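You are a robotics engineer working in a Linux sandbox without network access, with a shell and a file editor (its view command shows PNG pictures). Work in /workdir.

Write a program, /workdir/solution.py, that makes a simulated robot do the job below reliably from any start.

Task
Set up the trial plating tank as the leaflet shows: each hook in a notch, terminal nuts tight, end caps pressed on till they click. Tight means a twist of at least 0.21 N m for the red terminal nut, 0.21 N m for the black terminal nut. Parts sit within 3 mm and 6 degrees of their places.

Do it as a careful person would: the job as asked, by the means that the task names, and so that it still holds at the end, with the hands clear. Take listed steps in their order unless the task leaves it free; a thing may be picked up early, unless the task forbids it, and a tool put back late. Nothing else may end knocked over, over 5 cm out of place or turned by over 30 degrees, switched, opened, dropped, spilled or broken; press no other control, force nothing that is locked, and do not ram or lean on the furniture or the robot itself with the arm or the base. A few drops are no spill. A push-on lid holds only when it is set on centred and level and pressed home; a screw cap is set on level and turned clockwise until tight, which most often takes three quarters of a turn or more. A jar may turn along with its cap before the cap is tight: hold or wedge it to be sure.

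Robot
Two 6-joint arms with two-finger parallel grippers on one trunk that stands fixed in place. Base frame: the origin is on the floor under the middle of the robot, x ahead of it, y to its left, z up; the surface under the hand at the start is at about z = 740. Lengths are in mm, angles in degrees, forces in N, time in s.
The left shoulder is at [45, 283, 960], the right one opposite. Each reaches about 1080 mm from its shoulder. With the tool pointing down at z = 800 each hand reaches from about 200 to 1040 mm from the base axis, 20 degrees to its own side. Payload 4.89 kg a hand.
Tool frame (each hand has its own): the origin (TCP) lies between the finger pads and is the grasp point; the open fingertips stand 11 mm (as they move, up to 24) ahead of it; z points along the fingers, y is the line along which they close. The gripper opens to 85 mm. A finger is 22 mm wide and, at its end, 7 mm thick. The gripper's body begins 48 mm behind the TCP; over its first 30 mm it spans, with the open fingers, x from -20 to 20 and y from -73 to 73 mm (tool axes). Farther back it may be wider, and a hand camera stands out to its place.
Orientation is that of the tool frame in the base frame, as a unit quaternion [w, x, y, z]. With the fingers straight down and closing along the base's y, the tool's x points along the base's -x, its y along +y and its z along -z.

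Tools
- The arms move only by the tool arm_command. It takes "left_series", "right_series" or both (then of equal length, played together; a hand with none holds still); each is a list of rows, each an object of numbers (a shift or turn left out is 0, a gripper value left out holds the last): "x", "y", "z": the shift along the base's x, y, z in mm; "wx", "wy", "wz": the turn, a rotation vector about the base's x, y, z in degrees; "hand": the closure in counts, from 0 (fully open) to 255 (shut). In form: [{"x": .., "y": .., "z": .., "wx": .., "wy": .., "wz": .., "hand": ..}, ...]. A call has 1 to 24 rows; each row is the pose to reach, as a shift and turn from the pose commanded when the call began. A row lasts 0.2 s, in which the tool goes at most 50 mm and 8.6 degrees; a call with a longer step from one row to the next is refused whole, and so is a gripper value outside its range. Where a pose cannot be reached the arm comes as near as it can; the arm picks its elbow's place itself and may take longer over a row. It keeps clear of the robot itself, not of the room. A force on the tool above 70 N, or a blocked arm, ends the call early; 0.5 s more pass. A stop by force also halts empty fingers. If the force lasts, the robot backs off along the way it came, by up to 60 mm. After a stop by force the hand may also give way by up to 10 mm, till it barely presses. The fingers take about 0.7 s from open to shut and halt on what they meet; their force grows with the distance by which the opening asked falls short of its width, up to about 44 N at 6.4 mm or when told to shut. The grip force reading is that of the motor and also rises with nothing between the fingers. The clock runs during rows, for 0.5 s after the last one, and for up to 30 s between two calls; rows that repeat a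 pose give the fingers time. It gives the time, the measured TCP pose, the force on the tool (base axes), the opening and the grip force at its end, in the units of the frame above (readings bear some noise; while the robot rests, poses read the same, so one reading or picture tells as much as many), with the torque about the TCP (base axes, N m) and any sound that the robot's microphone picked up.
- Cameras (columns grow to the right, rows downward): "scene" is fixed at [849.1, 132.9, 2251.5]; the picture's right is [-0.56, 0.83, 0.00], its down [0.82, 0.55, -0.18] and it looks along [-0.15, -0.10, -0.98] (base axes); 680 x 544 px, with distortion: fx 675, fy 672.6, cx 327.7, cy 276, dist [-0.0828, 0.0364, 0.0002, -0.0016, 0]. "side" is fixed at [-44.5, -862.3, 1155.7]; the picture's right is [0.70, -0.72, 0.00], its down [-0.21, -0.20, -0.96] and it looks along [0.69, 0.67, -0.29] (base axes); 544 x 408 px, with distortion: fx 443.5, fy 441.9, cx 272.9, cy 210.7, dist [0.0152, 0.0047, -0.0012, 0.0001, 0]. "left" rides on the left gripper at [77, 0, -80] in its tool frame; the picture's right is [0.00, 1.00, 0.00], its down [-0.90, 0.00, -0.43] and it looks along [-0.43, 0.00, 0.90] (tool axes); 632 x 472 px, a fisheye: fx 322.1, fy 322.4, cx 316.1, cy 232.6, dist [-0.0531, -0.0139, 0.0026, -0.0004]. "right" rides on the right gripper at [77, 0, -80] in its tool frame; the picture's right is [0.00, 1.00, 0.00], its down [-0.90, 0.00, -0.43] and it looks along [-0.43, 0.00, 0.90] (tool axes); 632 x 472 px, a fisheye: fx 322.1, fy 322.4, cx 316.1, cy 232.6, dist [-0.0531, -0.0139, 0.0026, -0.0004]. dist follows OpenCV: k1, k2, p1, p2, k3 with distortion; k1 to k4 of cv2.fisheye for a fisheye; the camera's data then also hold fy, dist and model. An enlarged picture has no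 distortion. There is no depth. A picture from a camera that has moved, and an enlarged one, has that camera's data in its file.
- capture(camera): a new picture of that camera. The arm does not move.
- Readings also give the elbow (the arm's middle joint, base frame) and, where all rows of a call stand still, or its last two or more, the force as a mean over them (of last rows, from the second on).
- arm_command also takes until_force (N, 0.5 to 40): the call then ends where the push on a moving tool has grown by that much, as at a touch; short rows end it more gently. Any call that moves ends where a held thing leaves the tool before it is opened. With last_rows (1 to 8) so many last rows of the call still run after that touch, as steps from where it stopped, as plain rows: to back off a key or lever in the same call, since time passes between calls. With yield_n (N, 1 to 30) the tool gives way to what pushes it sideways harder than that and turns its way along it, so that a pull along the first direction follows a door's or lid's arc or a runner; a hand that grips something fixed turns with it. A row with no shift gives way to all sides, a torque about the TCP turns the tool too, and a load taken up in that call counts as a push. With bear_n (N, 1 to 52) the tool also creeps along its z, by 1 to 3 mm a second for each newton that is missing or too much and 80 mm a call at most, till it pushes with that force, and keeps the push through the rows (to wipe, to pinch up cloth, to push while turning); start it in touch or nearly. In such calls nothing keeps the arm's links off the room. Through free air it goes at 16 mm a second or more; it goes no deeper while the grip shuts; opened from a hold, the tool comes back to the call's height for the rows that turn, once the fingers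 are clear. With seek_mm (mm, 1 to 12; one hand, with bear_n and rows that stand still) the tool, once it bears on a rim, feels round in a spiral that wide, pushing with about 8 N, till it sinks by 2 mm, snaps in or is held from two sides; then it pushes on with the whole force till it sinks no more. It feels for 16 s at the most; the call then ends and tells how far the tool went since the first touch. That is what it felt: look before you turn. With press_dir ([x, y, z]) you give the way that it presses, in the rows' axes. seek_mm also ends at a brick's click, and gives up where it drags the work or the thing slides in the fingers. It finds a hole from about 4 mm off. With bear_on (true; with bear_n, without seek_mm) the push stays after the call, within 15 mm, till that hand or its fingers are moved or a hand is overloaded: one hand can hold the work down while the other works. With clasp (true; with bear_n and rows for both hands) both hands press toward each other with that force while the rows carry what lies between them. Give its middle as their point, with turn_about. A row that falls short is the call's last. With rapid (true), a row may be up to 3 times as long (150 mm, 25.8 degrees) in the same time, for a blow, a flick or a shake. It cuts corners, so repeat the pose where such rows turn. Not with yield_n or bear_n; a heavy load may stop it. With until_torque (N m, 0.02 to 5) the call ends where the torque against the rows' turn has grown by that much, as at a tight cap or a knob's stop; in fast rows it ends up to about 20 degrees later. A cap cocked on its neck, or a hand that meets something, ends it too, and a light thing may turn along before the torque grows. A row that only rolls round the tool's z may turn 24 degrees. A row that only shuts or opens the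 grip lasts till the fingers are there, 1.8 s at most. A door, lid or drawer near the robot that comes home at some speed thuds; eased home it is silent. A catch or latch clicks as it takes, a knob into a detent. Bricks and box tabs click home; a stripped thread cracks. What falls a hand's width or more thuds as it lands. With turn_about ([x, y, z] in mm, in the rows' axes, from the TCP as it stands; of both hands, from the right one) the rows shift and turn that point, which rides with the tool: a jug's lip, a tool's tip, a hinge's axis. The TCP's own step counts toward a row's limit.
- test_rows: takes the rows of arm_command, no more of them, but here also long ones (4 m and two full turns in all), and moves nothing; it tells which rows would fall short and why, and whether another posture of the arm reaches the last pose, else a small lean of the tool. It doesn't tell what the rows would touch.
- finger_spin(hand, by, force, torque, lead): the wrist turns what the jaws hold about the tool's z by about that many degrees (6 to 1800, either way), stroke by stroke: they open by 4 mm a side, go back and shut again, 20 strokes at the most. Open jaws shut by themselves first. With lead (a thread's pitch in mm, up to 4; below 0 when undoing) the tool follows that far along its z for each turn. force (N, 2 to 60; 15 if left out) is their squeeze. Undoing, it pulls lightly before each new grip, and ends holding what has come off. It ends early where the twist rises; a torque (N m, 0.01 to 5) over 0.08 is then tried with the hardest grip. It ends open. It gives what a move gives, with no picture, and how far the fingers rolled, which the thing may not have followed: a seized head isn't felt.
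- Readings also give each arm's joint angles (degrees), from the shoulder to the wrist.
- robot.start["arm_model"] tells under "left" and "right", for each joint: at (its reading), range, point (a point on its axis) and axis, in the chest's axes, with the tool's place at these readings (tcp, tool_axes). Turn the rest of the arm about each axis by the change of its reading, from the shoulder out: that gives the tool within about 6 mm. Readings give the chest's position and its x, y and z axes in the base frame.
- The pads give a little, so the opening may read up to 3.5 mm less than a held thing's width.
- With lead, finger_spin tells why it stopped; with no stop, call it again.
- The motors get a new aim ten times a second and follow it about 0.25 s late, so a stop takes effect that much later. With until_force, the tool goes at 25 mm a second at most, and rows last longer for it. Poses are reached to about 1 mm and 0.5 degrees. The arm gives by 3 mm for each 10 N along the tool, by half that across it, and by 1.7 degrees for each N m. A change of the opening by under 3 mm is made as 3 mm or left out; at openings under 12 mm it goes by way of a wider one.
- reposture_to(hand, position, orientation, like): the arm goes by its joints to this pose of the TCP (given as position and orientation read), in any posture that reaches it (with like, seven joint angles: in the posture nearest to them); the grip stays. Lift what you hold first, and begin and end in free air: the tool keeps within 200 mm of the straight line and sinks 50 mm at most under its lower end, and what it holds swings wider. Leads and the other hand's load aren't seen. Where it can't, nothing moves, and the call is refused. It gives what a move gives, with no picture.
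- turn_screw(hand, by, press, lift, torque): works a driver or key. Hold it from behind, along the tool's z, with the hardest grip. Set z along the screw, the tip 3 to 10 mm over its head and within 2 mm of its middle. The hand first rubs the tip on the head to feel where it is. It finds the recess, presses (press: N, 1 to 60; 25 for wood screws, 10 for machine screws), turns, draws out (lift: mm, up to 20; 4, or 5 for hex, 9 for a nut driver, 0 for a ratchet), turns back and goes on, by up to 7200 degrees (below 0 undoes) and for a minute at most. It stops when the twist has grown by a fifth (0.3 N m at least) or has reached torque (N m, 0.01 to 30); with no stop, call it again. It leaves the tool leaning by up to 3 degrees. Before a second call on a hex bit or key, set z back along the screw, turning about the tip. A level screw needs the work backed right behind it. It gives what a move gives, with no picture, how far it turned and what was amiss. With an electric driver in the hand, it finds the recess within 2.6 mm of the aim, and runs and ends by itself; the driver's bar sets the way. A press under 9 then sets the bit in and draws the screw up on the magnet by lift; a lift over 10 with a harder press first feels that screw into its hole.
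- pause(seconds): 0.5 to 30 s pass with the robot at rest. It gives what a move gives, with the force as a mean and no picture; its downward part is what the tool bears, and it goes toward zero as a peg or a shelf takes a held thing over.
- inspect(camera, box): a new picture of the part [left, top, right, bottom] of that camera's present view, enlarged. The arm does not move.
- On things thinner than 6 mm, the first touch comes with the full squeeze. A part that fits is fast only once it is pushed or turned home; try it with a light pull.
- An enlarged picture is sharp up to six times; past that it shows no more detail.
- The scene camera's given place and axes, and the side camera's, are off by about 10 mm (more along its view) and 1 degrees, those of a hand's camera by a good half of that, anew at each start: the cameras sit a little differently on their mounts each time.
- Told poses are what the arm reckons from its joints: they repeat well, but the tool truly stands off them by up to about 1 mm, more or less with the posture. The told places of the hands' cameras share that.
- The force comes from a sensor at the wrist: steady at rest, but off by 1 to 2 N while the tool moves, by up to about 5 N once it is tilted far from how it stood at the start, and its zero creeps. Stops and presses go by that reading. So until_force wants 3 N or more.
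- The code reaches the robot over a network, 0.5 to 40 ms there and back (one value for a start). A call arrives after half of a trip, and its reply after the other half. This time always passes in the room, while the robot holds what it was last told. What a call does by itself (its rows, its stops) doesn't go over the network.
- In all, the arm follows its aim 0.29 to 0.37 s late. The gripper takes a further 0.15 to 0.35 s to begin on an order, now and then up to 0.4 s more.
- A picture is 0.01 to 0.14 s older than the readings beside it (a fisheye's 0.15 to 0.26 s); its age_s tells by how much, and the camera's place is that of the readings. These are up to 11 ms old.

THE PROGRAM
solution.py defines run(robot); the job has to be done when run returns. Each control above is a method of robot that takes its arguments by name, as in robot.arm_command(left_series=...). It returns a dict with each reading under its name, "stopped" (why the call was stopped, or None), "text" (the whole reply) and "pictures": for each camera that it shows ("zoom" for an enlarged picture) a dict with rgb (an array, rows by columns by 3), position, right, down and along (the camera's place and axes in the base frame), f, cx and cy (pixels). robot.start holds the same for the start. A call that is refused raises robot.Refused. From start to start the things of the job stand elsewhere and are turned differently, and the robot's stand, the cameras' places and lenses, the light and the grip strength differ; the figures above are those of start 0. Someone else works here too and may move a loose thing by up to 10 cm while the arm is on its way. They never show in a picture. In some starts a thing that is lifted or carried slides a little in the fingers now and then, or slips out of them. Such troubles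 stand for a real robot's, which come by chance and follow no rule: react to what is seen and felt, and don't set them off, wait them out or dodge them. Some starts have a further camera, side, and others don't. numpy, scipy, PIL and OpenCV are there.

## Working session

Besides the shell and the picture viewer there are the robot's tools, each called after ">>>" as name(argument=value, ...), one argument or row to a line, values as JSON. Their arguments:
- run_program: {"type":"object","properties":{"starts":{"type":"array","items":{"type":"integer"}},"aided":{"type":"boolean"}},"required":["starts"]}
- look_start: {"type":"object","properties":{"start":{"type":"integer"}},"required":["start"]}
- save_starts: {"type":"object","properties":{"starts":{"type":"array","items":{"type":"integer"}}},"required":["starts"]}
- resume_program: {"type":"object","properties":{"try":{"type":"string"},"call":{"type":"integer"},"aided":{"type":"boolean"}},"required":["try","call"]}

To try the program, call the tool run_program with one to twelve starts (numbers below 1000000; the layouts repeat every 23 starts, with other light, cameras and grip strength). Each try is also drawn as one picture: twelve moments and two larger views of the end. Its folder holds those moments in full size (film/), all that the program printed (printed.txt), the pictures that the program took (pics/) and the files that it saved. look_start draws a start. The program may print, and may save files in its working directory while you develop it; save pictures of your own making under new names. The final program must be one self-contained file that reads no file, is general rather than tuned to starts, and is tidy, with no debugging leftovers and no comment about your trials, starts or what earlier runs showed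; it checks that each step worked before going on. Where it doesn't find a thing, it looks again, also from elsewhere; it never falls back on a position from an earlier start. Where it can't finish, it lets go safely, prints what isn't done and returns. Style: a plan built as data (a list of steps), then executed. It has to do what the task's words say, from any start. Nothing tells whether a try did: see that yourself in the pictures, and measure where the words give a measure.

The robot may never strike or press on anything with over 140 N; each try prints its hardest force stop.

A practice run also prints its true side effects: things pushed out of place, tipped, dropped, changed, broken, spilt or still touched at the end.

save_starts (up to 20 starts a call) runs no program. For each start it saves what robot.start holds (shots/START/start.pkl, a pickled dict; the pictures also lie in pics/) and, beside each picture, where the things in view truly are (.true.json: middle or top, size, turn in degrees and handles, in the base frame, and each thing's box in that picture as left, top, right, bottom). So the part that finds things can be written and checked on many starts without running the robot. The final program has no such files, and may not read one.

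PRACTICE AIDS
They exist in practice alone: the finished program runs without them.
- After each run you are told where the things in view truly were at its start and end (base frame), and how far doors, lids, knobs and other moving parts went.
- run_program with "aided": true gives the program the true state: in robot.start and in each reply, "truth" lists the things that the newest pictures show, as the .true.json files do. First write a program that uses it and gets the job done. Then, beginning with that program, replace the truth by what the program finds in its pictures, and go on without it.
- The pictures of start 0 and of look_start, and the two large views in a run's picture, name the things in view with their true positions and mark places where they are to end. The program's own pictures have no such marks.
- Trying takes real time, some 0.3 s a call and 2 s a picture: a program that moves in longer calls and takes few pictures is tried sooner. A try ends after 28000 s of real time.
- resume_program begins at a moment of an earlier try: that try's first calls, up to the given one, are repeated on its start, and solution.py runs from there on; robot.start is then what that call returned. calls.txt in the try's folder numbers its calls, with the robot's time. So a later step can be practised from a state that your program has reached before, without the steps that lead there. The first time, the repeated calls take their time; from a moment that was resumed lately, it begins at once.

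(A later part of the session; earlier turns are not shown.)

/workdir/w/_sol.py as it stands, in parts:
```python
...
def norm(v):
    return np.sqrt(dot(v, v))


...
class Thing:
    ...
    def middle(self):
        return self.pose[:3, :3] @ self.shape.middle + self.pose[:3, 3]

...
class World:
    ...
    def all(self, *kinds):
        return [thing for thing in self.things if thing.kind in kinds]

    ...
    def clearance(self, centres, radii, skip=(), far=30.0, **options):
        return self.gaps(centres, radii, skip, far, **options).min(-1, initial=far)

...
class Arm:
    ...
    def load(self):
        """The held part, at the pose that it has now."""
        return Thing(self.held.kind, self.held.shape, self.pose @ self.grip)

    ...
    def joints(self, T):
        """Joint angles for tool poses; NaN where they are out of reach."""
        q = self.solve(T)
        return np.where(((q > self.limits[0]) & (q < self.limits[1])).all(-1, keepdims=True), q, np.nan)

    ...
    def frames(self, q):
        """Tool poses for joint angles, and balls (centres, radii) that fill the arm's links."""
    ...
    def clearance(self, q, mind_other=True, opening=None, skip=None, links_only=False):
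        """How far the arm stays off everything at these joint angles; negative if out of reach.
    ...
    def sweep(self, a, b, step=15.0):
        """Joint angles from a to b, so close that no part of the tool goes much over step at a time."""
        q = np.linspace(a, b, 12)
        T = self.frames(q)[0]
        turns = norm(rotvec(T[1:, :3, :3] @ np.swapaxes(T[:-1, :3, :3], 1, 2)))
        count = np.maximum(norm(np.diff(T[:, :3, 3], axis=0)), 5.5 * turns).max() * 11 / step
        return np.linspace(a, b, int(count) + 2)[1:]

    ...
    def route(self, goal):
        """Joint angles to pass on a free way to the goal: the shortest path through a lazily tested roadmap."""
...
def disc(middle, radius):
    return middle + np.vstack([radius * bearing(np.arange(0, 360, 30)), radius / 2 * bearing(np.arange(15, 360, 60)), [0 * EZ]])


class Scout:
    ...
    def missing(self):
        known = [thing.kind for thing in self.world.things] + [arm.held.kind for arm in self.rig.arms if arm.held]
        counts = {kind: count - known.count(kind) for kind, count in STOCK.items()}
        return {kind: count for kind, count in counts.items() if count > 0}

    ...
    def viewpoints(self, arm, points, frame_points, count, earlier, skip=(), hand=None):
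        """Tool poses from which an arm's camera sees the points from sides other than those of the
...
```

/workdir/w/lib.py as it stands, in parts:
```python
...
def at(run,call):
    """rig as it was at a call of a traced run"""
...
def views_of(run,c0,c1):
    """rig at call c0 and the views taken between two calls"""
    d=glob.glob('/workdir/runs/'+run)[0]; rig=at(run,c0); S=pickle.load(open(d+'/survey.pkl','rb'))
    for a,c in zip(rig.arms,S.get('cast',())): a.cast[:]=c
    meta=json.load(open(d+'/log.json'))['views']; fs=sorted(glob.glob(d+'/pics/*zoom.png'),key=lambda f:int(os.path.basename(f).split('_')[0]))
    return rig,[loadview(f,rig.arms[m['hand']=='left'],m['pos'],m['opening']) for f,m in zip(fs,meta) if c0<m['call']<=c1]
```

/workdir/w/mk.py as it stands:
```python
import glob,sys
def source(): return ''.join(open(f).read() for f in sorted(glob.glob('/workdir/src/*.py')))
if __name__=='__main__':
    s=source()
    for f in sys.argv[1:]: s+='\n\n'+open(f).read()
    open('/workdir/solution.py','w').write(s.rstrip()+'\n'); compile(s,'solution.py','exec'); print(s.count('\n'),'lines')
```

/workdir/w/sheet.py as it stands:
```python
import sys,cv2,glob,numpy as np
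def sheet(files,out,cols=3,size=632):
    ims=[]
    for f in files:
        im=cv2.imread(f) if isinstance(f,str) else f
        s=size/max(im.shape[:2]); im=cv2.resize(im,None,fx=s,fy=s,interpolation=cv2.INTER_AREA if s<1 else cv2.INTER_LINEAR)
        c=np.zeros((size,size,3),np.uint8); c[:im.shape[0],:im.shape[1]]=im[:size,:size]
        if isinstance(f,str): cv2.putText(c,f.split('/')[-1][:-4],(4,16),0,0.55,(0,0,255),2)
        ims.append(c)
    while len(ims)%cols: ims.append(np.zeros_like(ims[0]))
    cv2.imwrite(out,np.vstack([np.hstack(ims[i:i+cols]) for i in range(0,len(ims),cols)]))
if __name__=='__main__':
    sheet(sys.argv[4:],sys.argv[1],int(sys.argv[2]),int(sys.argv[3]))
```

```bash
cd /workdir && python3 w/calls.py runs/031_start112 936 950 left 2>&1 | cut -c1-260; cat w/calls.py; cat w/lib.py; cat w/trace.py; cat w/x1.py
```

```text
Traceback (most recent call last):
  File "/workdir/w/calls.py", line 5, in <module>
    d=glob.glob('/workdir/runs/'+sys.argv[1])[0]; f=open(d+'/snaps.pkl','rb'); a,b=int(sys.argv[2]),int(sys.argv[3]); hands=sys.argv[4:] or ['right','left']
      ~~~~~~~~~~~~~~~~~~~~~~~~~~~~~~~~~~~~~~~^^^
IndexError: list index out of range
"""calls.py RUN from to: readings per call"""
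import sys,glob,pickle,numpy as np
np.set_printoptions(precision=1,suppress=True,linewidth=200)
from scipy.spatial.transform import Rotation
d=glob.glob('/workdir/runs/'+sys.argv[1])[0]; f=open(d+'/snaps.pkl','rb'); a,b=int(sys.argv[2]),int(sys.argv[3]); hands=sys.argv[4:] or ['right','left']
while True:
    try: s=pickle.load(f)
    except EOFError: break
    if a<=s['call']<=b:
        r=s['readings']
        print(s['call'],s['name'][:5],s['opts'],*[f"{h[0]}{np.array(r[h+'_position'])} z{(Rotation.from_quat(r[h+'_orientation'],scalar_first=True).as_matrix()[:,2]*100).round().astype(int)} o{r[h+'_opening']} F{np.array(r[h+'_ft_force'])} q{np.array(r[h+'_joint angles']).round().astype(int)}" for h in hands],(r['stopped'] or '')[:60],r.get('heard') or '')
import glob,json,pickle,sys,time,os,types
sys.path.insert(0,'/workdir/w')
import mk
open('/workdir/w/_sol.py','w').write(mk.source())
from _sol import *
import _sol as sol
from sheet import sheet
np.set_printoptions(precision=2,suppress=True,linewidth=170)
def loadview(f,arm,pos,opening=85):
    j=json.load(open(f[:-3]+'json')); j['rgb']=cv2.imread(f)[:,:,::-1].copy(); v=View(j,arm.name,pose(frame(j['along'],j['right'])@MOUNT[:3,:3].T,pos),arm.cast); v.name=f
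    v.blinds=[Thing('fingers',finger_shape(opening),None)]; arm.place(v); return v
def draw(v,things,others=(),crop=None,up=1):
    im=v.rgb[:,:,::-1].copy(); im=cv2.resize(im,None,fx=up,fy=up,interpolation=cv2.INTER_CUBIC); allp=[]
    for k,t in enumerate(things):
        p,_=visible_edges(t.shape,t.pose,v,[o for o in others if o is not t])
        px=(v.project(apply(t.pose,p))[0]+0.5)*up-0.5; allp+=list(px)
        for q in px: cv2.circle(im,tuple((q*16).astype(int)),20,[(255,0,255),(0,255,0),(255,128,0),(0,0,255)][k%4],-1,cv2.LINE_AA,4)
    if crop and allp:
        a=np.array(allp); c=(a.min(0)+a.max(0))/2; h=int((a.max(0)-a.min(0)).max()/2*1.15+10)
        im=cv2.getRectSubPix(im,(2*h,2*h),tuple(map(float,c)))
    return im
def truth(s):
    seen={}
    for f in glob.glob(f'/workdir/shots/{s%23}/pics/*.true.json'):
        for th in json.load(open(f))['things']: seen[(th['name'],tuple(th['centre']))]=th
    return list(seen.values())
class FakeRobot:
    def __init__(s,k): s.start=pickle.load(open(f'/workdir/shots/{k%23}/start.pkl','rb'))
def startof(d): return int(d.rstrip('/').split('start')[-1])
def loadrun(d):
    """uncalibrated views of a survey run: rig, overview views, finger views"""
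    rig=Rig(FakeRobot(startof(d))); fs=sorted(glob.glob(d+'/pics/*zoom.png'),key=lambda f:int(os.path.basename(f).split('_')[0]))
    if os.path.exists(d+'/log.json'): meta=json.load(open(d+'/log.json'))['views']
    else: meta=[dict(hand=m[0],tag='over',opening=85,pos=m[1][0]) for m in pickle.load(open(d+'/views.pkl','rb'))]
    out={}
    for f,m in zip(fs,meta):
        v=loadview(f,rig.arms[m['hand']=='left'],m['pos'],m['opening']); v.meta=m; out.setdefault(m['tag'],[]).append(v)
    return rig,out
def plot_lines(L,W,things=(),out='w/a.png',x=(330,1130),y=(-750,600),s=1.4,pts=None):
    im=np.full((int((x[1]-x[0])*s),int((y[1]-y[0])*s),3),255,np.uint8)
    P=lambda X:(np.stack([y[1]-X[...,1],x[1]-X[...,0]],-1)*s*16).astype(int)
    for X,w in zip(L,W):
        c=cv2.applyColorMap(np.uint8([[np.clip((X[:,2].mean()-735)/160*255,0,255)]]),cv2.COLORMAP_TURBO)[0,0].tolist(); p=P(X)
        cv2.line(im,tuple(p[0]),tuple(p[1]),c,1,cv2.LINE_AA,4)
    if pts is not None:
        for p in P(pts): cv2.circle(im,tuple(p),16,(0,160,0),-1,cv2.LINE_AA,4)
    for t in things:
        for p in P(apply(t.pose,t.shape.points)): cv2.circle(im,tuple(p),10,(255,0,255),-1,cv2.LINE_AA,4)
        cv2.putText(im,'%s %.2f'%(t.kind[:7],t.score),tuple(P(t.middle)//16),0,0.4,(0,0,0),1)
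    if out: cv2.imwrite(out,im)
    return im

def prepared(d):
    """calibrated overview with its lines (cached)"""
    rig,V=loadrun(d); views=V['over']
    if not os.path.exists(d+'/prep.pkl'):
        calibrate(rig.arms,views); L,W=raise_lines(views,BENCH); pickle.dump(([(a.mount,a.zeros) for a in rig.arms],L,W),open(d+'/prep.pkl','wb'))
    cal,L,W=pickle.load(open(d+'/prep.pkl','rb'))
    for a,c in zip(rig.arms,cal): a.mount,a.zeros=c
    for vs in V.values():
        for v in vs: rig.arms[v.hand=='left'].place(v)
    return rig,V,L,W
def load_things(rig,d,drop=()):
    rig.world.things=[Thing(k,SHAPES[k],T,s) for k,T,s in pickle.load(open(d+'/things.pkl','rb')) if k not in drop]; rig.world.top=rig.world.tank.pose[2,3]
def replay(d,state='state'):
    """rig with the run's calibration and things, and its views"""
    rig,V=loadrun(d); S=pickle.load(open(d+'/'+state+'.pkl','rb'))
    for a,c in zip(rig.arms,S['cal']): a.mount,a.zeros=c
    for a,c in zip(rig.arms,S.get('cast',())): a.cast[:]=c
    for vs in V.values():
        for v in vs: rig.arms[v.hand=='left'].place(v)
    rig.world.things=[Thing(k,SHAPES[k],T,s) for k,T,s,_ in S['things']]; rig.world.top=S['top']
    rig.world.clutter=None if S['clutter'] is None else cKDTree(S['clutter'])
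    V['all']=sorted(sum(V.values(),[]),key=lambda v:v.meta['call'])
    return rig,V
NAMES={'trial tank':'tank','nickel anode':'anode','brass test panel':'panel','immersion heater':'heater','stem thermometer':'thermometer','red terminal nut':'red nut','end cap':'cap','black terminal nut':'black nut'}
def compare(world,s):
    out=[]
    for th in truth(s):
        k=NAMES.get(th['name'],th['name']); c=[t for t in world.all(k)]
        if not c: out.append(f'{k}:MISSING {th["centre"]}'); continue
        t=min(c,key=lambda t:norm(t.middle-th['centre'])); e=norm(t.middle-th['centre']); ti=angle_between(t.pose[:3,2],EZ)-th['tilt']
        if e>3 or abs(ti)>6: out.append(f"{k}{th['centre']} tilt {th['tilt']}: off {e:.0f} {ti:.0f}")
    return out
def surveyof(s): return [d for d in sorted(glob.glob(f'/workdir/runs/01[12]_start{s}'))][-1]
def keyof(start): return '%d_%d_%d'%(start['left_position'][0]*10,start['right_position'][1]*10,start['pictures']['scene']['position'][0]*10)
def world_of(s):
    rig=Rig(FakeRobot(s)); f=f'/workdir/cache/{keyof(rig.robot.start)}.pkl'; S=pickle.load(open(f if os.path.exists(f) else surveyof(s)+'/state.pkl','rb'))
    for a,c in zip(rig.arms,S['cal']): a.mount,a.zeros=c
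    rig.world.things=[Thing(k,SHAPES[k],T,sc) for k,T,sc,_ in S['things']]; rig.world.top=S['top']; rig.world.clutter=cKDTree(S['clutter']); return rig
def place_arm(arm,T,opening=None):
    r=arm.rig.readings=dict(arm.rig.readings); r[arm.name+'_position']=T[:3,3]; r[arm.name+'_orientation']=Rotation.from_matrix(T[:3,:3]).as_quat(scalar_first=True)
    if opening is not None: r[arm.name+'_opening']=opening
def at(run,call):
    """rig as it was at a call of a traced run"""
    d=glob.glob('/workdir/runs/'+run)[0]; rig=Rig(FakeRobot(startof(d))); f=open(d+'/snaps.pkl','rb'); S=None
    while True:
        try: s=pickle.load(f)
        except EOFError: break
        if s['call']>call: break
        if 'things' in s: S=s
        last=s
    base=pickle.load(open(d+'/survey.pkl','rb')); rig.world.top=base['top']; rig.world.clutter=cKDTree(base['clutter']); rig.world.bystanders=cKDTree(base.get('by',np.zeros((0,3))))
    def mk(t): return Thing(t['kind'],SHAPES[t['kind']],t['pose'],t['score'],None if t['seat'] is None else PLAN[t['seat']],False,t['failed'],t['rests'],t['home'])
    rig.world.things=[mk(t) for t in S['things']]; rig.readings=last['readings']
    for a,c,h in zip(rig.arms,base['cal'],last['arms']):
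        a.mount,a.zeros=c; a.held=None if h[0] is None else mk(h[0]); a.grip,a.width,a.firm=h[1:]
    return rig
def world_run(d):
    d=glob.glob('/workdir/runs/'+d)[-1]; rig=Rig(FakeRobot(startof(d))); S=pickle.load(open(d+'/survey.pkl','rb'))
    for a,c in zip(rig.arms,S['cal']): a.mount,a.zeros=c
    rig.world.things=[Thing(k,SHAPES[k],T,sc) for k,T,sc,_ in S['things']]; rig.world.top=S['top']; rig.world.clutter=cKDTree(S['clutter']); return rig
def latest():
    seen={}
    for d in sorted(glob.glob('/workdir/runs/0[2-9]*')):
        if os.path.exists(d+'/survey.pkl') and int(d.split('/')[-1][:3]) not in (23,25,26): seen[startof(d)%23]=d.split('/')[-1]
    return seen

def views_of(run,c0,c1):
    """rig at call c0 and the views taken between two calls"""
    d=glob.glob('/workdir/runs/'+run)[0]; rig=at(run,c0); S=pickle.load(open(d+'/survey.pkl','rb'))
    for a,c in zip(rig.arms,S.get('cast',())): a.cast[:]=c
    meta=json.load(open(d+'/log.json'))['views']; fs=sorted(glob.glob(d+'/pics/*zoom.png'),key=lambda f:int(os.path.basename(f).split('_')[0]))
    return rig,[loadview(f,rig.arms[m['hand']=='left'],m['pos'],m['opening']) for f,m in zip(fs,meta) if c0<m['call']<=c1]
# ---- dev tracing (never in the final program)
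import json as _json, time as _time, pickle as _pickle, traceback as _tb
_LOG=dict(views=[]); _OUT=open('trace.txt','w'); _T0=_time.time(); _RIG=[]; _DEPTH=[0]; _TAG=['over']; _CALLS=[0]
def _fmt(v):
    if isinstance(v,Thing): return '<%s %s z%s s%.2f>'%(v.kind,np.round(v.middle).astype(int).tolist() if v.pose is not None else '',np.round(v.pose[:3,2],2).tolist(),v.score)
    if isinstance(v,Move): return _desc(v)
    if isinstance(v,Arm): return v.name
    if isinstance(v,np.ndarray): return str(np.round(v[:3,3],1).tolist()) if v.shape==(4,4) else str(np.round(v,2).tolist()) if v.size<7 else 'arr'
    if isinstance(v,(list,tuple)): return '['+' '.join(map(_fmt,v))+']' if len(v)<8 and not any(isinstance(x,View) for x in v) else 'n%d'%len(v)
    if isinstance(v,(float,np.floating)): return '%.2f'%v
    if isinstance(v,(str,int,bool,np.bool_,type(None))): return str(v)
    return getattr(v,'label',type(v).__name__)
def trace(*a):
    _OUT.write('%4d c%d %s%s\n'%(_RIG[0].readings['time_s'] if _RIG else 0,_CALLS[0],' '*_DEPTH[0],' '.join(map(_fmt,a)))); _OUT.flush()
def _wrap(cls,name,before=True):
    f=getattr(cls,name)
    def g(self,*a,**k):
        if before: trace('>',name,*a)
        _DEPTH[0]+=1
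        try: r=f(self,*a,**k)
        except Setback as e: _DEPTH[0]-=1; trace('!',name,str(e)); raise
        _DEPTH[0]-=1
        if r is not None and (before or len(r)): trace('=',name,r)
        return r
    setattr(cls,name,g)
_pic=Arm.picture
def _picture(self,*a,**k):
    v=_pic(self,*a,**k); _CALLS[0]+=1
    _LOG['views'].append(dict(hand=self.name,tag='over' if not a else 'close',pos=self.reading('position').tolist(),opening=self.opening,call=_CALLS[0])); return v
Arm.picture=_picture
_call=Rig.call
def _rcall(self,name,**k):
    if not _RIG: _RIG.append(self)
    r=_call(self,name,**k); _CALLS[0]+=1
    if r['stopped'] and 'until_force' not in k: trace('STOPPED',name,str(r['stopped']))
    return r
Rig.call=_rcall
def dump(rig,name='state'):
    _json.dump(_LOG,open('log.json','w'))
    _pickle.dump(dict(things=[(t.kind,t.pose,t.score,getattr(t.seat,'label',None)) for t in rig.world.things],top=rig.world.top,cal=[(a.mount,a.zeros) for a in rig.arms],cast=[a.cast for a in rig.arms],by=rig.world.bystanders.data,clutter=None if rig.world.clutter is None else rig.world.clutter.data),open(name+'.pkl','wb'))
for _n in ('confirm','comb','search'): _wrap(Scout,_n)
_wrap(Finder,'find',False)

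def _desc(m):
    if not m.action: return 'NONE'
    h=m.hold; tip=h[:3,3]+h[:3,2]*finger_reach(m.width)
    return f"{m.action} {m.part.kind} {m.arm.name[0]} c{m.cost:.1f} w{m.width:.0f} tip{tip.round().astype(int).tolist()} rel{tilt_of(h):.0f} tilt{tilt_of(m.pose@h):.0f} at{m.pose[:3,3].round().astype(int).tolist()}"+(f" drop{m.drop}" if m.drop else '')+(' narrow' if m.gape<GAPE else '')
_NOTES=[0]
def note(view,items):
    im=view.rgb[:,:,::-1].copy()
    for k,(shape,T) in enumerate(items):
        p,_=visible_edges(shape,T,view)
        for q in view.project(apply(T,p))[0]: cv2.circle(im,tuple((q*16).astype(int)),14,[(255,0,255),(0,255,0)][k%2],-1,cv2.LINE_AA,4)
    _NOTES[0]+=1; cv2.imwrite('n%03d_c%d.jpg'%(_NOTES[0],_CALLS[0]),im); trace('note',_NOTES[0])
def _key(start): return '%d_%d_%d'%(start['left_position'][0]*10,start['right_position'][1]*10,start['pictures']['scene']['position'][0]*10)
def surveyed(robot):
    import os
    rig=Rig(robot); scout=Scout(rig); f='/workdir/cache/%s.pkl'%_key(robot.start); _RIG.append(rig)
    if os.path.exists(f):
        S=_pickle.load(open(f,'rb'))
        for a,c in zip(rig.arms,S['cal']): a.mount,a.zeros=c
        rig.world.things=[Thing(k,SHAPES[k],T,sc) for k,T,sc,_ in S['things']]; rig.world.top=S['top']; rig.world.clutter=cKDTree(S['clutter'])
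    else:
        scout.survey(); dump(rig,f[:-4])
    dump(rig,'survey')
    return rig,scout
for _n in ('pick','hand_over','put_down','seat','slide','look_again'): _wrap(Worker,_n)
_wrap(Scout,'relocate'); _wrap(Inspector,'review')
_SUP=[]; _support=support
def support(t): v=_support(t); _SUP.append(v); return v
def _d(A,B): D=inverse(A)@B; return np.r_[D[:3,3],rotvec(D[:3,:3])].round(1)
def _notes(views,items):
    ims=[]
    for view in views[:4]:
        im=view.rgb[:,:,::-1].copy()
        for k,(shape,T) in enumerate(items):
            p,_=visible_edges(shape,T,view)
            for q in view.project(apply(T,p))[0]: cv2.circle(im,tuple((q*16).astype(int)),14,[(255,0,255),(0,255,0)][k%2],-1,cv2.LINE_AA,4)
        ims.append(cv2.copyMakeBorder(im,0,max(0,700-im.shape[0]),0,0,0)[:700])
    _NOTES[0]+=1; cv2.imwrite('n%03d_c%d.jpg'%(_NOTES[0],_CALLS[0]),np.hstack(ims)); return 'n%d'%_NOTES[0]
def _spy(cls,name,report,pre=lambda *a,**k:None):
    f=getattr(cls,name)
    def g(self,*a,**k):
        n=len(_SUP); before=pre(*a,**k); r=f(self,*a,**k); trace(name,*report(self,r,before,_SUP[n:],*a,**k)); return r
    setattr(cls,name,g)
_LASTV=[]
_pic2=Arm.picture
def _picture2(self,*a,**k): v=_pic2(self,*a,**k); _LASTV[:]=[v]; return v
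Arm.picture=_picture2
_spy(Inspector,'sight',lambda s,r,b,u,arm,part:(r,u[0],_d(b,part.pose)[:3],_notes(_LASTV,[(part.shape,part.pose)])),lambda arm,part:part.pose)
_spy(Inspector,'unshifted',lambda s,r,b,u,arm:(r,u[0],arm.opening,_notes(_LASTV,[(arm.held.shape,arm.load.pose)])))
_spy(Inspector,'gauge',lambda s,r,b,u,arm,views,*g:(len(views),u[0],max(u),_d(b,arm.load.pose),_notes(views,[(arm.held.shape,arm.load.pose)])),lambda arm,*a:arm.load.pose)
_spy(Inspector,'align',lambda s,r,b,u,views,base,spot:(u[0],None if r is None else (apply(r,spot)-spot)[:2].round(1),[(v.eye-e)[:2].round(1) for v,e in zip(views[1:2],b[1:])]),lambda views,*a:[v.eye.copy() for v in views])
_sits=Inspector.sits; _LASTS=[]
def _sits2(self,T,step): _LASTS[:]=[T,_d(self.world.tank.pose@shift(*step.place),T)]; return _sits(self,T,step)
Inspector.sits=_sits2
_spy(Inspector,'shows_seated',lambda s,r,b,u,part,views:(r,u[-1],_LASTS[1] if _LASTS else '',_notes(views,[(part.shape,_LASTS[0] if _LASTS else part.pose)])),lambda *a:_LASTS.clear())
_spy(Worker,'lower',lambda s,r,b,u,arm,seat,step,drop:(r,arm.reading('ft_force').round(1)))
_spy(Worker,'tighten',lambda s,r,b,u,arm,seat,least:(_d(seat,arm.load.pose)[:3],))
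_rcall2=Rig.call
def _rcall3(self,name,**k):
    r=_rcall2(self,name,**k)
    if r.get('heard'): trace('HEARD',str(r['heard']))
    if 'until_force' in k and r['stopped'] and 'was asked' not in r['stopped']: trace('STOPPED',str(r['stopped']))
    if name=='finger_spin': trace('spin',r['fingers rolled'])
    return r
Rig.call=_rcall3
_SNAP=open('snaps.pkl','wb'); _SIG=[None]
def _td(t): return dict(kind=t.kind,pose=t.pose,score=t.score,seat=PLAN.index(t.seat) if t.seat else None,failed=list(t.failed),rests=t.rests,home=t.home)
_rcall4=Rig.call
def _rcall5(self,name,**k):
    r=_rcall4(self,name,**k)
    s=dict(call=_CALLS[0],name=name,opts={a:b for a,b in k.items() if 'series' not in a},readings={a:b for a,b in r.items() if a not in('pictures','text','truth')},arms=[(a.held and _td(a.held),a.grip,a.width,a.firm) for a in self.arms])
    sig=[(id(t),t.pose.tobytes(),id(t.seat),len(t.failed)) for t in self.world.things]
    if sig!=_SIG[0]: _SIG[0]=sig; s['things']=[_td(t) for t in self.world.things]
    _pickle.dump(s,_SNAP); _SNAP.flush(); return r
Rig.call=_rcall5
_cr=Arm.creep
def _creep(self,T,force,step=5.0):
    r=_cr(self,T,force,step)
    if self.rig.readings['stopped']: trace('touch',force,r)
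    return r
Arm.creep=_creep
_take=Worker.take
def _take2(self,move,T):
    sp=move.arm.spread
    def spread(o):
        sp(o)
        if o==0 and abs(move.arm.opening-move.width)>1.5: trace('shut',move.arm.opening)
    move.arm.spread=spread
    try: _take(self,move,T)
    finally: del move.arm.spread
Worker.take=_take2
_ml=Worker.mind_load
def _ml2(self):
    a=self.carrier
    if a and (not a.holds or abs(a.opening-a.width)>4): trace('LOAD',a,a.opening,a.width,a.load)
    _ml(self)
Worker.mind_load=_ml2
_do=Worker.do
def _do2(self,step): trace('STEP',PLAN.index(step)-2,step); _do(self,step); dump(self.rig)
Worker.do=_do2

_survey=Scout.survey
def _cached(self):
    import os
    rig=self.rig; f='/workdir/cache2/%s.pkl'%_key(rig.robot.start); _RIG[:]=[rig]
    if os.path.exists(f):
        S=_pickle.load(open(f,'rb'))
        for a,c,k in zip(rig.arms,S['cal'],S['cast']): a.mount,a.zeros=c; a.cast[:]=k
        rig.world.things=[Thing(k,SHAPES[k],T,sc) for k,T,sc,_ in S['things']]; rig.world.top=S['top']; rig.world.clutter=cKDTree(S['clutter']); rig.world.bystanders=cKDTree(S['by'])
    else:
        _survey(self); dump(rig,f[:-4])
    dump(rig,'survey'); trace('missing',str(self.missing()),[a.cast for a in rig.arms])
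Scout.survey=_cached
_run=run
def run(robot):
    try: _run(robot)
    except Exception: trace(_tb.format_exc()); print(_tb.format_exc()[-400:])
    dump(_RIG[0]); print(int(_time.time()-_T0),int(_time.process_time()),_CALLS[0],len(_LOG['views'])); trace('END')
```

```bash
cd /workdir && export OMP_NUM_THREADS=1 OPENBLAS_NUM_THREADS=1; python3 w/calls.py 031_start112 934 952 left 2>&1 | cut -c1-260; grep -n "c9[2-5][0-9] " runs/031_start112/trace.txt | cut -c1-200; sed -n 940,947p runs/031_start112/calls.txt | cut -c1-1500
```

```text
934 arm_c {} l[543.7 234.5 856.5] z[ 41 -63 -65] o23.6 F[-0.7 -0.4 -2.7] q[-16  21   0 142 182  44  12]  
935 pause {'seconds': 0.5} l[543.7 234.8 856.4] z[ 42 -63 -65] o23.6 F[-0.9 -0.6 -3. ] q[-16  21   0 142 182  44  12]  
937 arm_c {} l[430.7  67.8 908. ] z[ 62  37 -69] o23.6 F[ 0.4 -1.9  2. ] q[ 48  18   0 123 153 135  12]  
938 pause {'seconds': 0.5} l[430.8  67.9 907.7] z[ 62  37 -69] o23.6 F[ 0.4 -1.7  1.9] q[ 48  18   0 123 153 135  12]  
940 arm_c {} l[ 661.7  305.4 1033.6] z[ 12 -37 -92] o23.6 F[-0.4 -0.1 -2.4] q[-11  12   0  97 112  67  57]  
941 arm_c {} l[674.  227.  857.1] z[-44 -53 -73] o23.6 F[-1.3  0.6 -3.1] q[ -6  42   0  77  85  61 106]  
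942 pause {'seconds': 0.5} l[674.2 227.4 857.1] z[-44 -53 -73] o23.6 F[-1.8  0.8 -3.3] q[ -6  42   0  77  85  61 106]  
944 arm_c {} l[622.7 240.4 756.6] z[-55 -18 -81] o26.4 F[-3.2  0.1  3.2] q[  0  46   0  82  94  80 120] stopped in row 8 (left hand): the force on the tool passed i 
945 arm_c {} l[ 401.   560.3 1130.2] z[   0    0 -100] o28.3 F[-0.3 -0.1 -0.5] q[-44 -20   0 108  88  90 -44]  
946 arm_c {} l[ 401.   560.3 1130.3] z[   0    0 -100] o28.3 F[-0.6 -0.5 -0.9] q[-44 -20   0 108  88  90 -44]  
947 arm_c {} l[ 401.   560.3 1130.3] z[   0    0 -100] o28.3 F[-0.8 -0.3 -0.2] q[-44 -20   0 108  88  90 -44]  
948 arm_c {} l[ 401.   560.3 1130.3] z[   0    0 -100] o28.3 F[-0.4 -0.3 -0.3] q[-44 -20   0 108  88  90 -44]  
949 pause {'seconds': 0.5} l[ 401.   560.3 1130.3] z[   0    0 -100] o28.3 F[-0.4 -0.4 -0.6] q[-44 -20   0 108  88  90 -44]  
951 arm_c {} l[ 401.   560.3 1130.2] z[   0    0 -100] o28.3 F[-0.2 -0.7 -0.4] q[-44 -20   0 108  88  90 -44]  
952 pause {'seconds': 0.5} l[ 401.   560.2 1130.3] z[   0    0 -100] o28.3 F[-0.3 -0.4 -0.6] q[-44 -20   0 108  88  90 -44]  
182:1809 c926   > comb [604.81, 145.83, 753.9] 110 None n5
183:1848 c944    STOPPED arm_command stopped in row 8 (left hand): the force on the tool passed its limit at 70 N (the readings are from after the stop); the commanded pose is now the measured one
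184:1848 c944    = find [<black nut [607, 262, 753] z[0.43, 0.9, 0.02] s0.55>]
185:1848 c944  = confirm False
186:1848 c944 ! seat the nut did not get tight
187:1848 c944 > pick pick black nut r c9.9 w22 tip[0, -7, 11] rel90 tilt1 at[603, 253, 753] black nut
188:1878 c950  sight False 0.09 [0.0, 0.0, 0.0] n40
189:1878 c950  > confirm <black nut [607, 262, 753] z[0.43, 0.9, 0.02] s0.55>
940 1841.5 s arm_command
941 1844.6 s arm_command
942 1845.6 s pause
943 1845.6 s inspect
944 1848.0 s arm_command
945 1865.8 s arm_command
946 1866.8 s arm_command
947 1873.2 s arm_command
```

```bash
cd /workdir && export OMP_NUM_THREADS=1 OPENBLAS_NUM_THREADS=1; python3 w/calls.py 031_start112 900 952 right 2>&1 | cut -c1-200 | awk 'NR%4==1'; sed -n 160,184p runs/031_start112/trace.txt | cut -c1-200
```

```text
900 arm_c {} r[605.3 143.9 936.7] z[   1    0 -100] o26.8 F[-0.8  0.1 -0.3] q[ 36  43   0  60 104  90 -10]  
904 finge {'hand': 'right', 'by': 1050, 'force': 20, 'torque': 0.3, 'lead': 1.25} r[604.  144.6 915.6] z[   0    0 -100] o0.0 F[0.  0.  0.4] q[ 36  44   0  62 106  90 140] the jaws are shut, and hold 
908 arm_c {} r[604.  144.6 915.6] z[   0    0 -100] o41.5 F[-0.1  0.1  0.4] q[ 36  44   0  62 106  90 140]  
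912 pause {'seconds': 0.5} r[ 623.9   97.7 1021.8] z[-12  30 -95] o41.5 F[0.2 0.3 0.2] q[ 26  35   0  64 100  71 123]  
918 arm_c {} r[ 551.9  210.9 1002.9] z[ 35 -53 -77] o41.5 F[-3.1 -0.3 -0.4] q[  53   59    0   26   70  127 -148]  
924 arm_c {} r[ 558.9  114.6 1020. ] z[ 33  29 -90] o41.5 F[-0.9 -0.7  0.1] q[ 36  23   0  91 139  88 -48]  
929 pause {'seconds': 0.5} r[ 400.3 -559.3 1130.4] z[   0    0 -100] o41.5 F[-0.3 -0.6  0.4] q[-44 -20   0 108  88  90 -44]  
935 pause {'seconds': 0.5} r[ 400.2 -559.4 1130.4] z[   0    0 -100] o41.5 F[-0.8 -0.5  1.1] q[-44 -20   0 108  88  90 -44]  
941 arm_c {} r[ 400.  -559.6 1130.5] z[   0    0 -100] o41.5 F[-0.4 -0.2  0. ] q[-44 -21   0 108  88  90 -44]  
946 arm_c {} r[ 399.8 -559.9 1130.5] z[   0    0 -100] o36.4 F[-0.2 -0.6  0.1] q[-44 -21   0 108  88  90 -44]  
951 arm_c {} r[564.5 246.8 880.9] z[ 37  14 -92] o36.4 F[-0.9 -1.4 -0.3] q[ 46  46   0  72 139 100  43]  
1706 c875  tighten [-0.2, -0.8, 2.2]
1711 c877 STEP 7 black nut
1711 c877 > pick pick black nut r c0.8 w27 tip[0, 0, 7] rel0 tilt3 at[567, -386, 739] black nut
1722 c882  sight True 0.45 [-0.5, -0.1, 0.0] n36
1734 c890  unshifted True 0.44 26.80 n37
1734 c890 > seat seat black nut r c0.0 w27 tip[-1, 0, 7] rel0 tilt0 at[604, 144, 873] black nut
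1752 c897  align 0.60 [0.1, 0.4] [[0.0, 0.6]]
1752 c897  gauge 2 0.49 0.49 [0.7, -0.4, 0.7, 0.1, -0.4, -0.0] n38
1752 c897  align 0.64 [0.5, 0.4] [[0.0, 0.0]]
1752 c897  shows_seated True 0.57 [-0.5, 0.2, 0.3, -0.1, 0.5, 179.7] n39
1758 c901  lower 7.85 [0.8, -1.0, -3.8]
1767 c902  HEARD thud
1767 c902  spin 150.00
1770 c904  STOPPED finger_spin the jaws are shut, and hold nothing
1770 c904  spin 0.00
1772 c905  STOPPED finger_spin the jaws are shut, and hold nothing
1772 c905  spin 0.00
1774 c906  STOPPED finger_spin the jaws are shut, and hold nothing
1774 c906  spin 0.00
1777 c907  STOPPED finger_spin the jaws are shut, and hold nothing
1777 c907  spin 0.00
1782 c909  > confirm <black nut [605, 146, 896] z[0.0, -0.0, 1.0] s0.62>
1809 c926   > comb [604.81, 145.83, 753.9] 110 None n5
1848 c944    STOPPED arm_command stopped in row 8 (left hand): the force on the tool passed its limit at 70 N (the readings are from after the stop); the commanded pose is now the measured one
1848 c944    = find [<black nut [607, 262, 753] z[0.43, 0.9, 0.02] s0.55>]
```

```bash
cd /workdir && export OMP_NUM_THREADS=1 OPENBLAS_NUM_THREADS=1; cp -r src src_ctx13; cat > w/q30.py <<'E'
from lib import *
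run='031_start112'
rig,views=views_of(run,909,926)
rig2=at(run,928); rig.world=rig2.world; 
print([ (t.kind,t.middle.round()) for t in rig.world.all('black nut')], len(views))
rig=at(run,926); rig.world=rig2.world
sc=Scout(rig); print(sc.missing(), sc.headroom)
place=np.array([604.81,145.83,753.9]); ring=disc(place,110)
arm=rig.arms[1]
P,w=sc.viewpoints(arm,ring,ring,6,[v.eye for v in views])
for T in P: print(T[:3,3],T[:3,2],arm.joints(T),arm.clearance(arm.joints(T)[None],False))
E
cd w && python3 q30.py; cd ..; python3 w/calls.py 031_start112 926 944 left 2>&1 | cut -c1-200
```

```text
[] 5
{'red nut': 1, 'black nut': 1, 'cap': 1} 60
[544.47 234.91 856.7 ] [ 0.42 -0.63 -0.65] [-15.46  21.08 141.99 182.65  43.99  11.91] [30.]
[675.16 227.18 856.75] [-0.44 -0.53 -0.73] [ -5.48  42.09  76.43  84.54  61.03 106.52] [30.]
[614.86 241.12 867.75] [-0.1  -0.66 -0.74] [-11.51  25.39 107.52 115.34  50.92 -70.37] [30.]
[590.6  -27.84 927.26] [ 0.09  0.61 -0.78] [ 39.72  45.37  59.9   82.72 121.9  135.65] [24.71]
[430.01  67.32 907.84] [ 0.62  0.37 -0.69] [ 47.96  18.55 123.11 152.86 135.27  12.83] [30.]
[657.9  221.82 870.31] [-0.4  -0.48 -0.78] [  -4.24   36.99   82.23   90.48   63.37 -145.59] [25.01]
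927 arm_c {} l[ 399.8  560.  1129.7] z[   0    0 -100] o23.6 F[-0.5 -0.4 -0.6] q[-44 -21   0 108  88  90 -44]  
928 arm_c {} l[614.2 241.4 867.3] z[-10 -66 -74] o23.6 F[-1.4  0.6 -4.2] q[-12  25   0 108 115  51 -71]  
929 pause {'seconds': 0.5} l[613.9 241.4 867.6] z[-10 -66 -74] o23.6 F[-1.7  0.5 -3.9] q[-12  25   0 108 115  51 -71]  
931 arm_c {} l[658.6 221.5 870. ] z[-40 -48 -78] o23.6 F[-2.1  0.6 -3.2] q[  -4   37    0   82   90   64 -146]  
932 pause {'seconds': 0.5} l[658.5 221.7 870.3] z[-40 -48 -78] o23.6 F[-2.1  0.8 -3.6] q[  -4   37    0   82   90   63 -146]  
934 arm_c {} l[543.7 234.5 856.5] z[ 41 -63 -65] o23.6 F[-0.7 -0.4 -2.7] q[-16  21   0 142 182  44  12]  
935 pause {'seconds': 0.5} l[543.7 234.8 856.4] z[ 42 -63 -65] o23.6 F[-0.9 -0.6 -3. ] q[-16  21   0 142 182  44  12]  
937 arm_c {} l[430.7  67.8 908. ] z[ 62  37 -69] o23.6 F[ 0.4 -1.9  2. ] q[ 48  18   0 123 153 135  12]  
938 pause {'seconds': 0.5} l[430.8  67.9 907.7] z[ 62  37 -69] o23.6 F[ 0.4 -1.7  1.9] q[ 48  18   0 123 153 135  12]  
940 arm_c {} l[ 661.7  305.4 1033.6] z[ 12 -37 -92] o23.6 F[-0.4 -0.1 -2.4] q[-11  12   0  97 112  67  57]  
941 arm_c {} l[674.  227.  857.1] z[-44 -53 -73] o23.6 F[-1.3  0.6 -3.1] q[ -6  42   0  77  85  61 106]  
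942 pause {'seconds': 0.5} l[674.2 227.4 857.1] z[-44 -53 -73] o23.6 F[-1.8  0.8 -3.3] q[ -6  42   0  77  85  61 106]  
944 arm_c {} l[622.7 240.4 756.6] z[-55 -18 -81] o26.4 F[-3.2  0.1  3.2] q[  0  46   0  82  94  80 120] stopped in row 8 (left hand): the force on the tool passed i 
```

```bash
cd /workdir && export OMP_NUM_THREADS=1 OPENBLAS_NUM_THREADS=1; cat >> w/q30.py <<'E'
goal=P[3]
rig=at(run,943); arm=rig.arms[1]
print(arm.angles, arm.opening, arm.clearance(np.array([arm.angles,arm.joints(goal)])))
for seed in range(8):
    rig.random=np.random.default_rng(seed)
    path=arm.route(goal)
    qs=np.vstack([arm.sweep(a,b) for a,b in zip(path,path[1:])])
    T=arm.frames(qs)[0]
    print(seed,path.round().astype(int).tolist(),arm.clearance(qs).min(),T[:,2,3].min())
E
cd w && python3 q30.py | tail -9
```

```text
[ -5.46  41.81  76.8   84.93  61.12 106.47] 23.6 [30.   24.71]
0 [[-5, 42, 77, 85, 61, 106], [-5, 36, 70, 73, 61, 106], [40, 44, 56, 78, 122, 136], [40, 45, 60, 83, 122, 136]] 19.991008758544922 871.3070150014667
1 [[-5, 42, 77, 85, 61, 106], [4, 37, 58, 86, 83, 144], [40, 45, 60, 83, 122, 136]] 24.714527130126953 864.6661597422379
2 [[-5, 42, 77, 85, 61, 106], [-5, 36, 70, 73, 61, 106], [40, 44, 56, 78, 122, 136], [40, 45, 60, 83, 122, 136]] 19.991008758544922 871.3070150014667
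3 [[-5, 42, 77, 85, 61, 106], [26, 30, 60, 93, 125, 142], [40, 45, 60, 83, 122, 136]] 24.200775146484375 860.5433003543466
4 [[-5, 42, 77, 85, 61, 106], [-5, 36, 70, 73, 61, 106], [40, 44, 56, 78, 122, 136], [40, 45, 60, 83, 122, 136]] 19.991008758544922 871.3070150014667
5 [[-5, 42, 77, 85, 61, 106], [25, 25, 62, 82, 114, 124], [40, 45, 60, 83, 122, 136]] 23.977928161621094 863.3179495221476
6 [[-5, 42, 77, 85, 61, 106], [-5, 36, 70, 73, 61, 106], [34, 38, 62, 81, 114, 147], [40, 45, 60, 83, 122, 136]] 24.714527130126953 871.3070150014667
7 [[-5, 42, 77, 85, 61, 106], [-5, 36, 70, 73, 61, 106], [35, 43, 57, 84, 103, 133], [40, 45, 60, 83, 122, 136]] 24.714527130126953 871.3070150014667
```

```bash
cd /workdir && export OMP_NUM_THREADS=1 OPENBLAS_NUM_THREADS=1; cat >> w/q30.py <<'E'
hit=np.array([0,46,82,94,79.5,120])
import collections
C=collections.Counter()
for seed in range(8,400):
    rig.random=np.random.default_rng(seed)
    path=arm.route(goal)
    qs=np.vstack([arm.sweep(a,b,8) for a,b in zip(path,path[1:])])
    c=arm.clearance(qs).min()
    C[len(path)]+=1
    if not c>15 or norm(qs-hit).min()<12: print(seed,path.round().astype(int).tolist(),c,norm(qs-hit).min())
print(C)
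E
cd w && python3 q30.py | tail -9 | cut -c1-250; cd ..; tail -5 runs/031_start112/printed.txt | cut -c1-600; python3 - <<'E'
import pickle
f=open('/workdir/runs/031_start112/snaps.pkl','rb')
while True:
    s=pickle.load(f)
    if s['call']==944: print(s['readings']); break
E
```

```text
0 [[-5, 42, 77, 85, 61, 106], [-5, 36, 70, 73, 61, 106], [40, 44, 56, 78, 122, 136], [40, 45, 60, 83, 122, 136]] 19.991008758544922 871.3070150014667
1 [[-5, 42, 77, 85, 61, 106], [4, 37, 58, 86, 83, 144], [40, 45, 60, 83, 122, 136]] 24.714527130126953 864.6661597422379
2 [[-5, 42, 77, 85, 61, 106], [-5, 36, 70, 73, 61, 106], [40, 44, 56, 78, 122, 136], [40, 45, 60, 83, 122, 136]] 19.991008758544922 871.3070150014667
3 [[-5, 42, 77, 85, 61, 106], [26, 30, 60, 93, 125, 142], [40, 45, 60, 83, 122, 136]] 24.200775146484375 860.5433003543466
4 [[-5, 42, 77, 85, 61, 106], [-5, 36, 70, 73, 61, 106], [40, 44, 56, 78, 122, 136], [40, 45, 60, 83, 122, 136]] 19.991008758544922 871.3070150014667
5 [[-5, 42, 77, 85, 61, 106], [25, 25, 62, 82, 114, 124], [40, 45, 60, 83, 122, 136]] 23.977928161621094 863.3179495221476
6 [[-5, 42, 77, 85, 61, 106], [-5, 36, 70, 73, 61, 106], [34, 38, 62, 81, 114, 147], [40, 45, 60, 83, 122, 136]] 24.714527130126953 871.3070150014667
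7 [[-5, 42, 77, 85, 61, 106], [-5, 36, 70, 73, 61, 106], [35, 43, 57, 84, 103, 133], [40, 45, 60, 83, 122, 136]] 24.714527130126953 871.3070150014667
Counter({3: 198, 4: 193, 5: 1})
The tank is set up.
2935 359 2210 569
{'stopped': 'stopped in row 8 (left hand): the force on the tool passed its limit at 70 N (the readings are from after the stop); the commanded pose is now the measured one', 'time_s': 1848.0, 'left_position': [622.7, 240.4, 756.6], 'left_orientation': [0.222, 0.837, -0.455, -0.209], 'left_ft_force': [-3.2, 0.1, 3.2], 'left_wrist_torque': [-0.22, -0.02, 0.03], 'left_opening': 26.4, 'left_grasp_force': 0.0, 'left_joint angles': [0.1, 46.3, 0.0, 82.2, 94.4, 79.5, 119.8], 'left_elbow': [367.1, 412.1, 1253.9], 'right_position': [400.2, -559.5, 1130.5], 'right_orientation': [0.0, 0.001, 1.0, 0.001], 'right_ft_force': [-0.3, -0.1, 0.5], 'right_wrist_torque': [0.05, -0.04, -0.05], 'right_opening': 41.5, 'right_grasp_force': 0.2, 'right_joint angles': [-43.7, -20.5, 0.0, 108.4, 87.8, 89.9, -43.6], 'right_elbow': [-43.2, -312.1, 1357.9], "left joints allow a turn about the tool's z of": [290.0, -50.0], 'chest position': [-0.1, -0.1, 960.0], 'chest axes': [[1.0, -0.0001, 0.0001], [0.0001, 1.0, -0.0001], [-0.0001, 0.0001, 1.0]], 'stops so far': '1, the hardest at 70 N', 'stopped in row 8 (left hand)': 'the force on the tool passed its limit at 70 N (the readings are from after the stop); the commanded pose is now the measured one'}
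```

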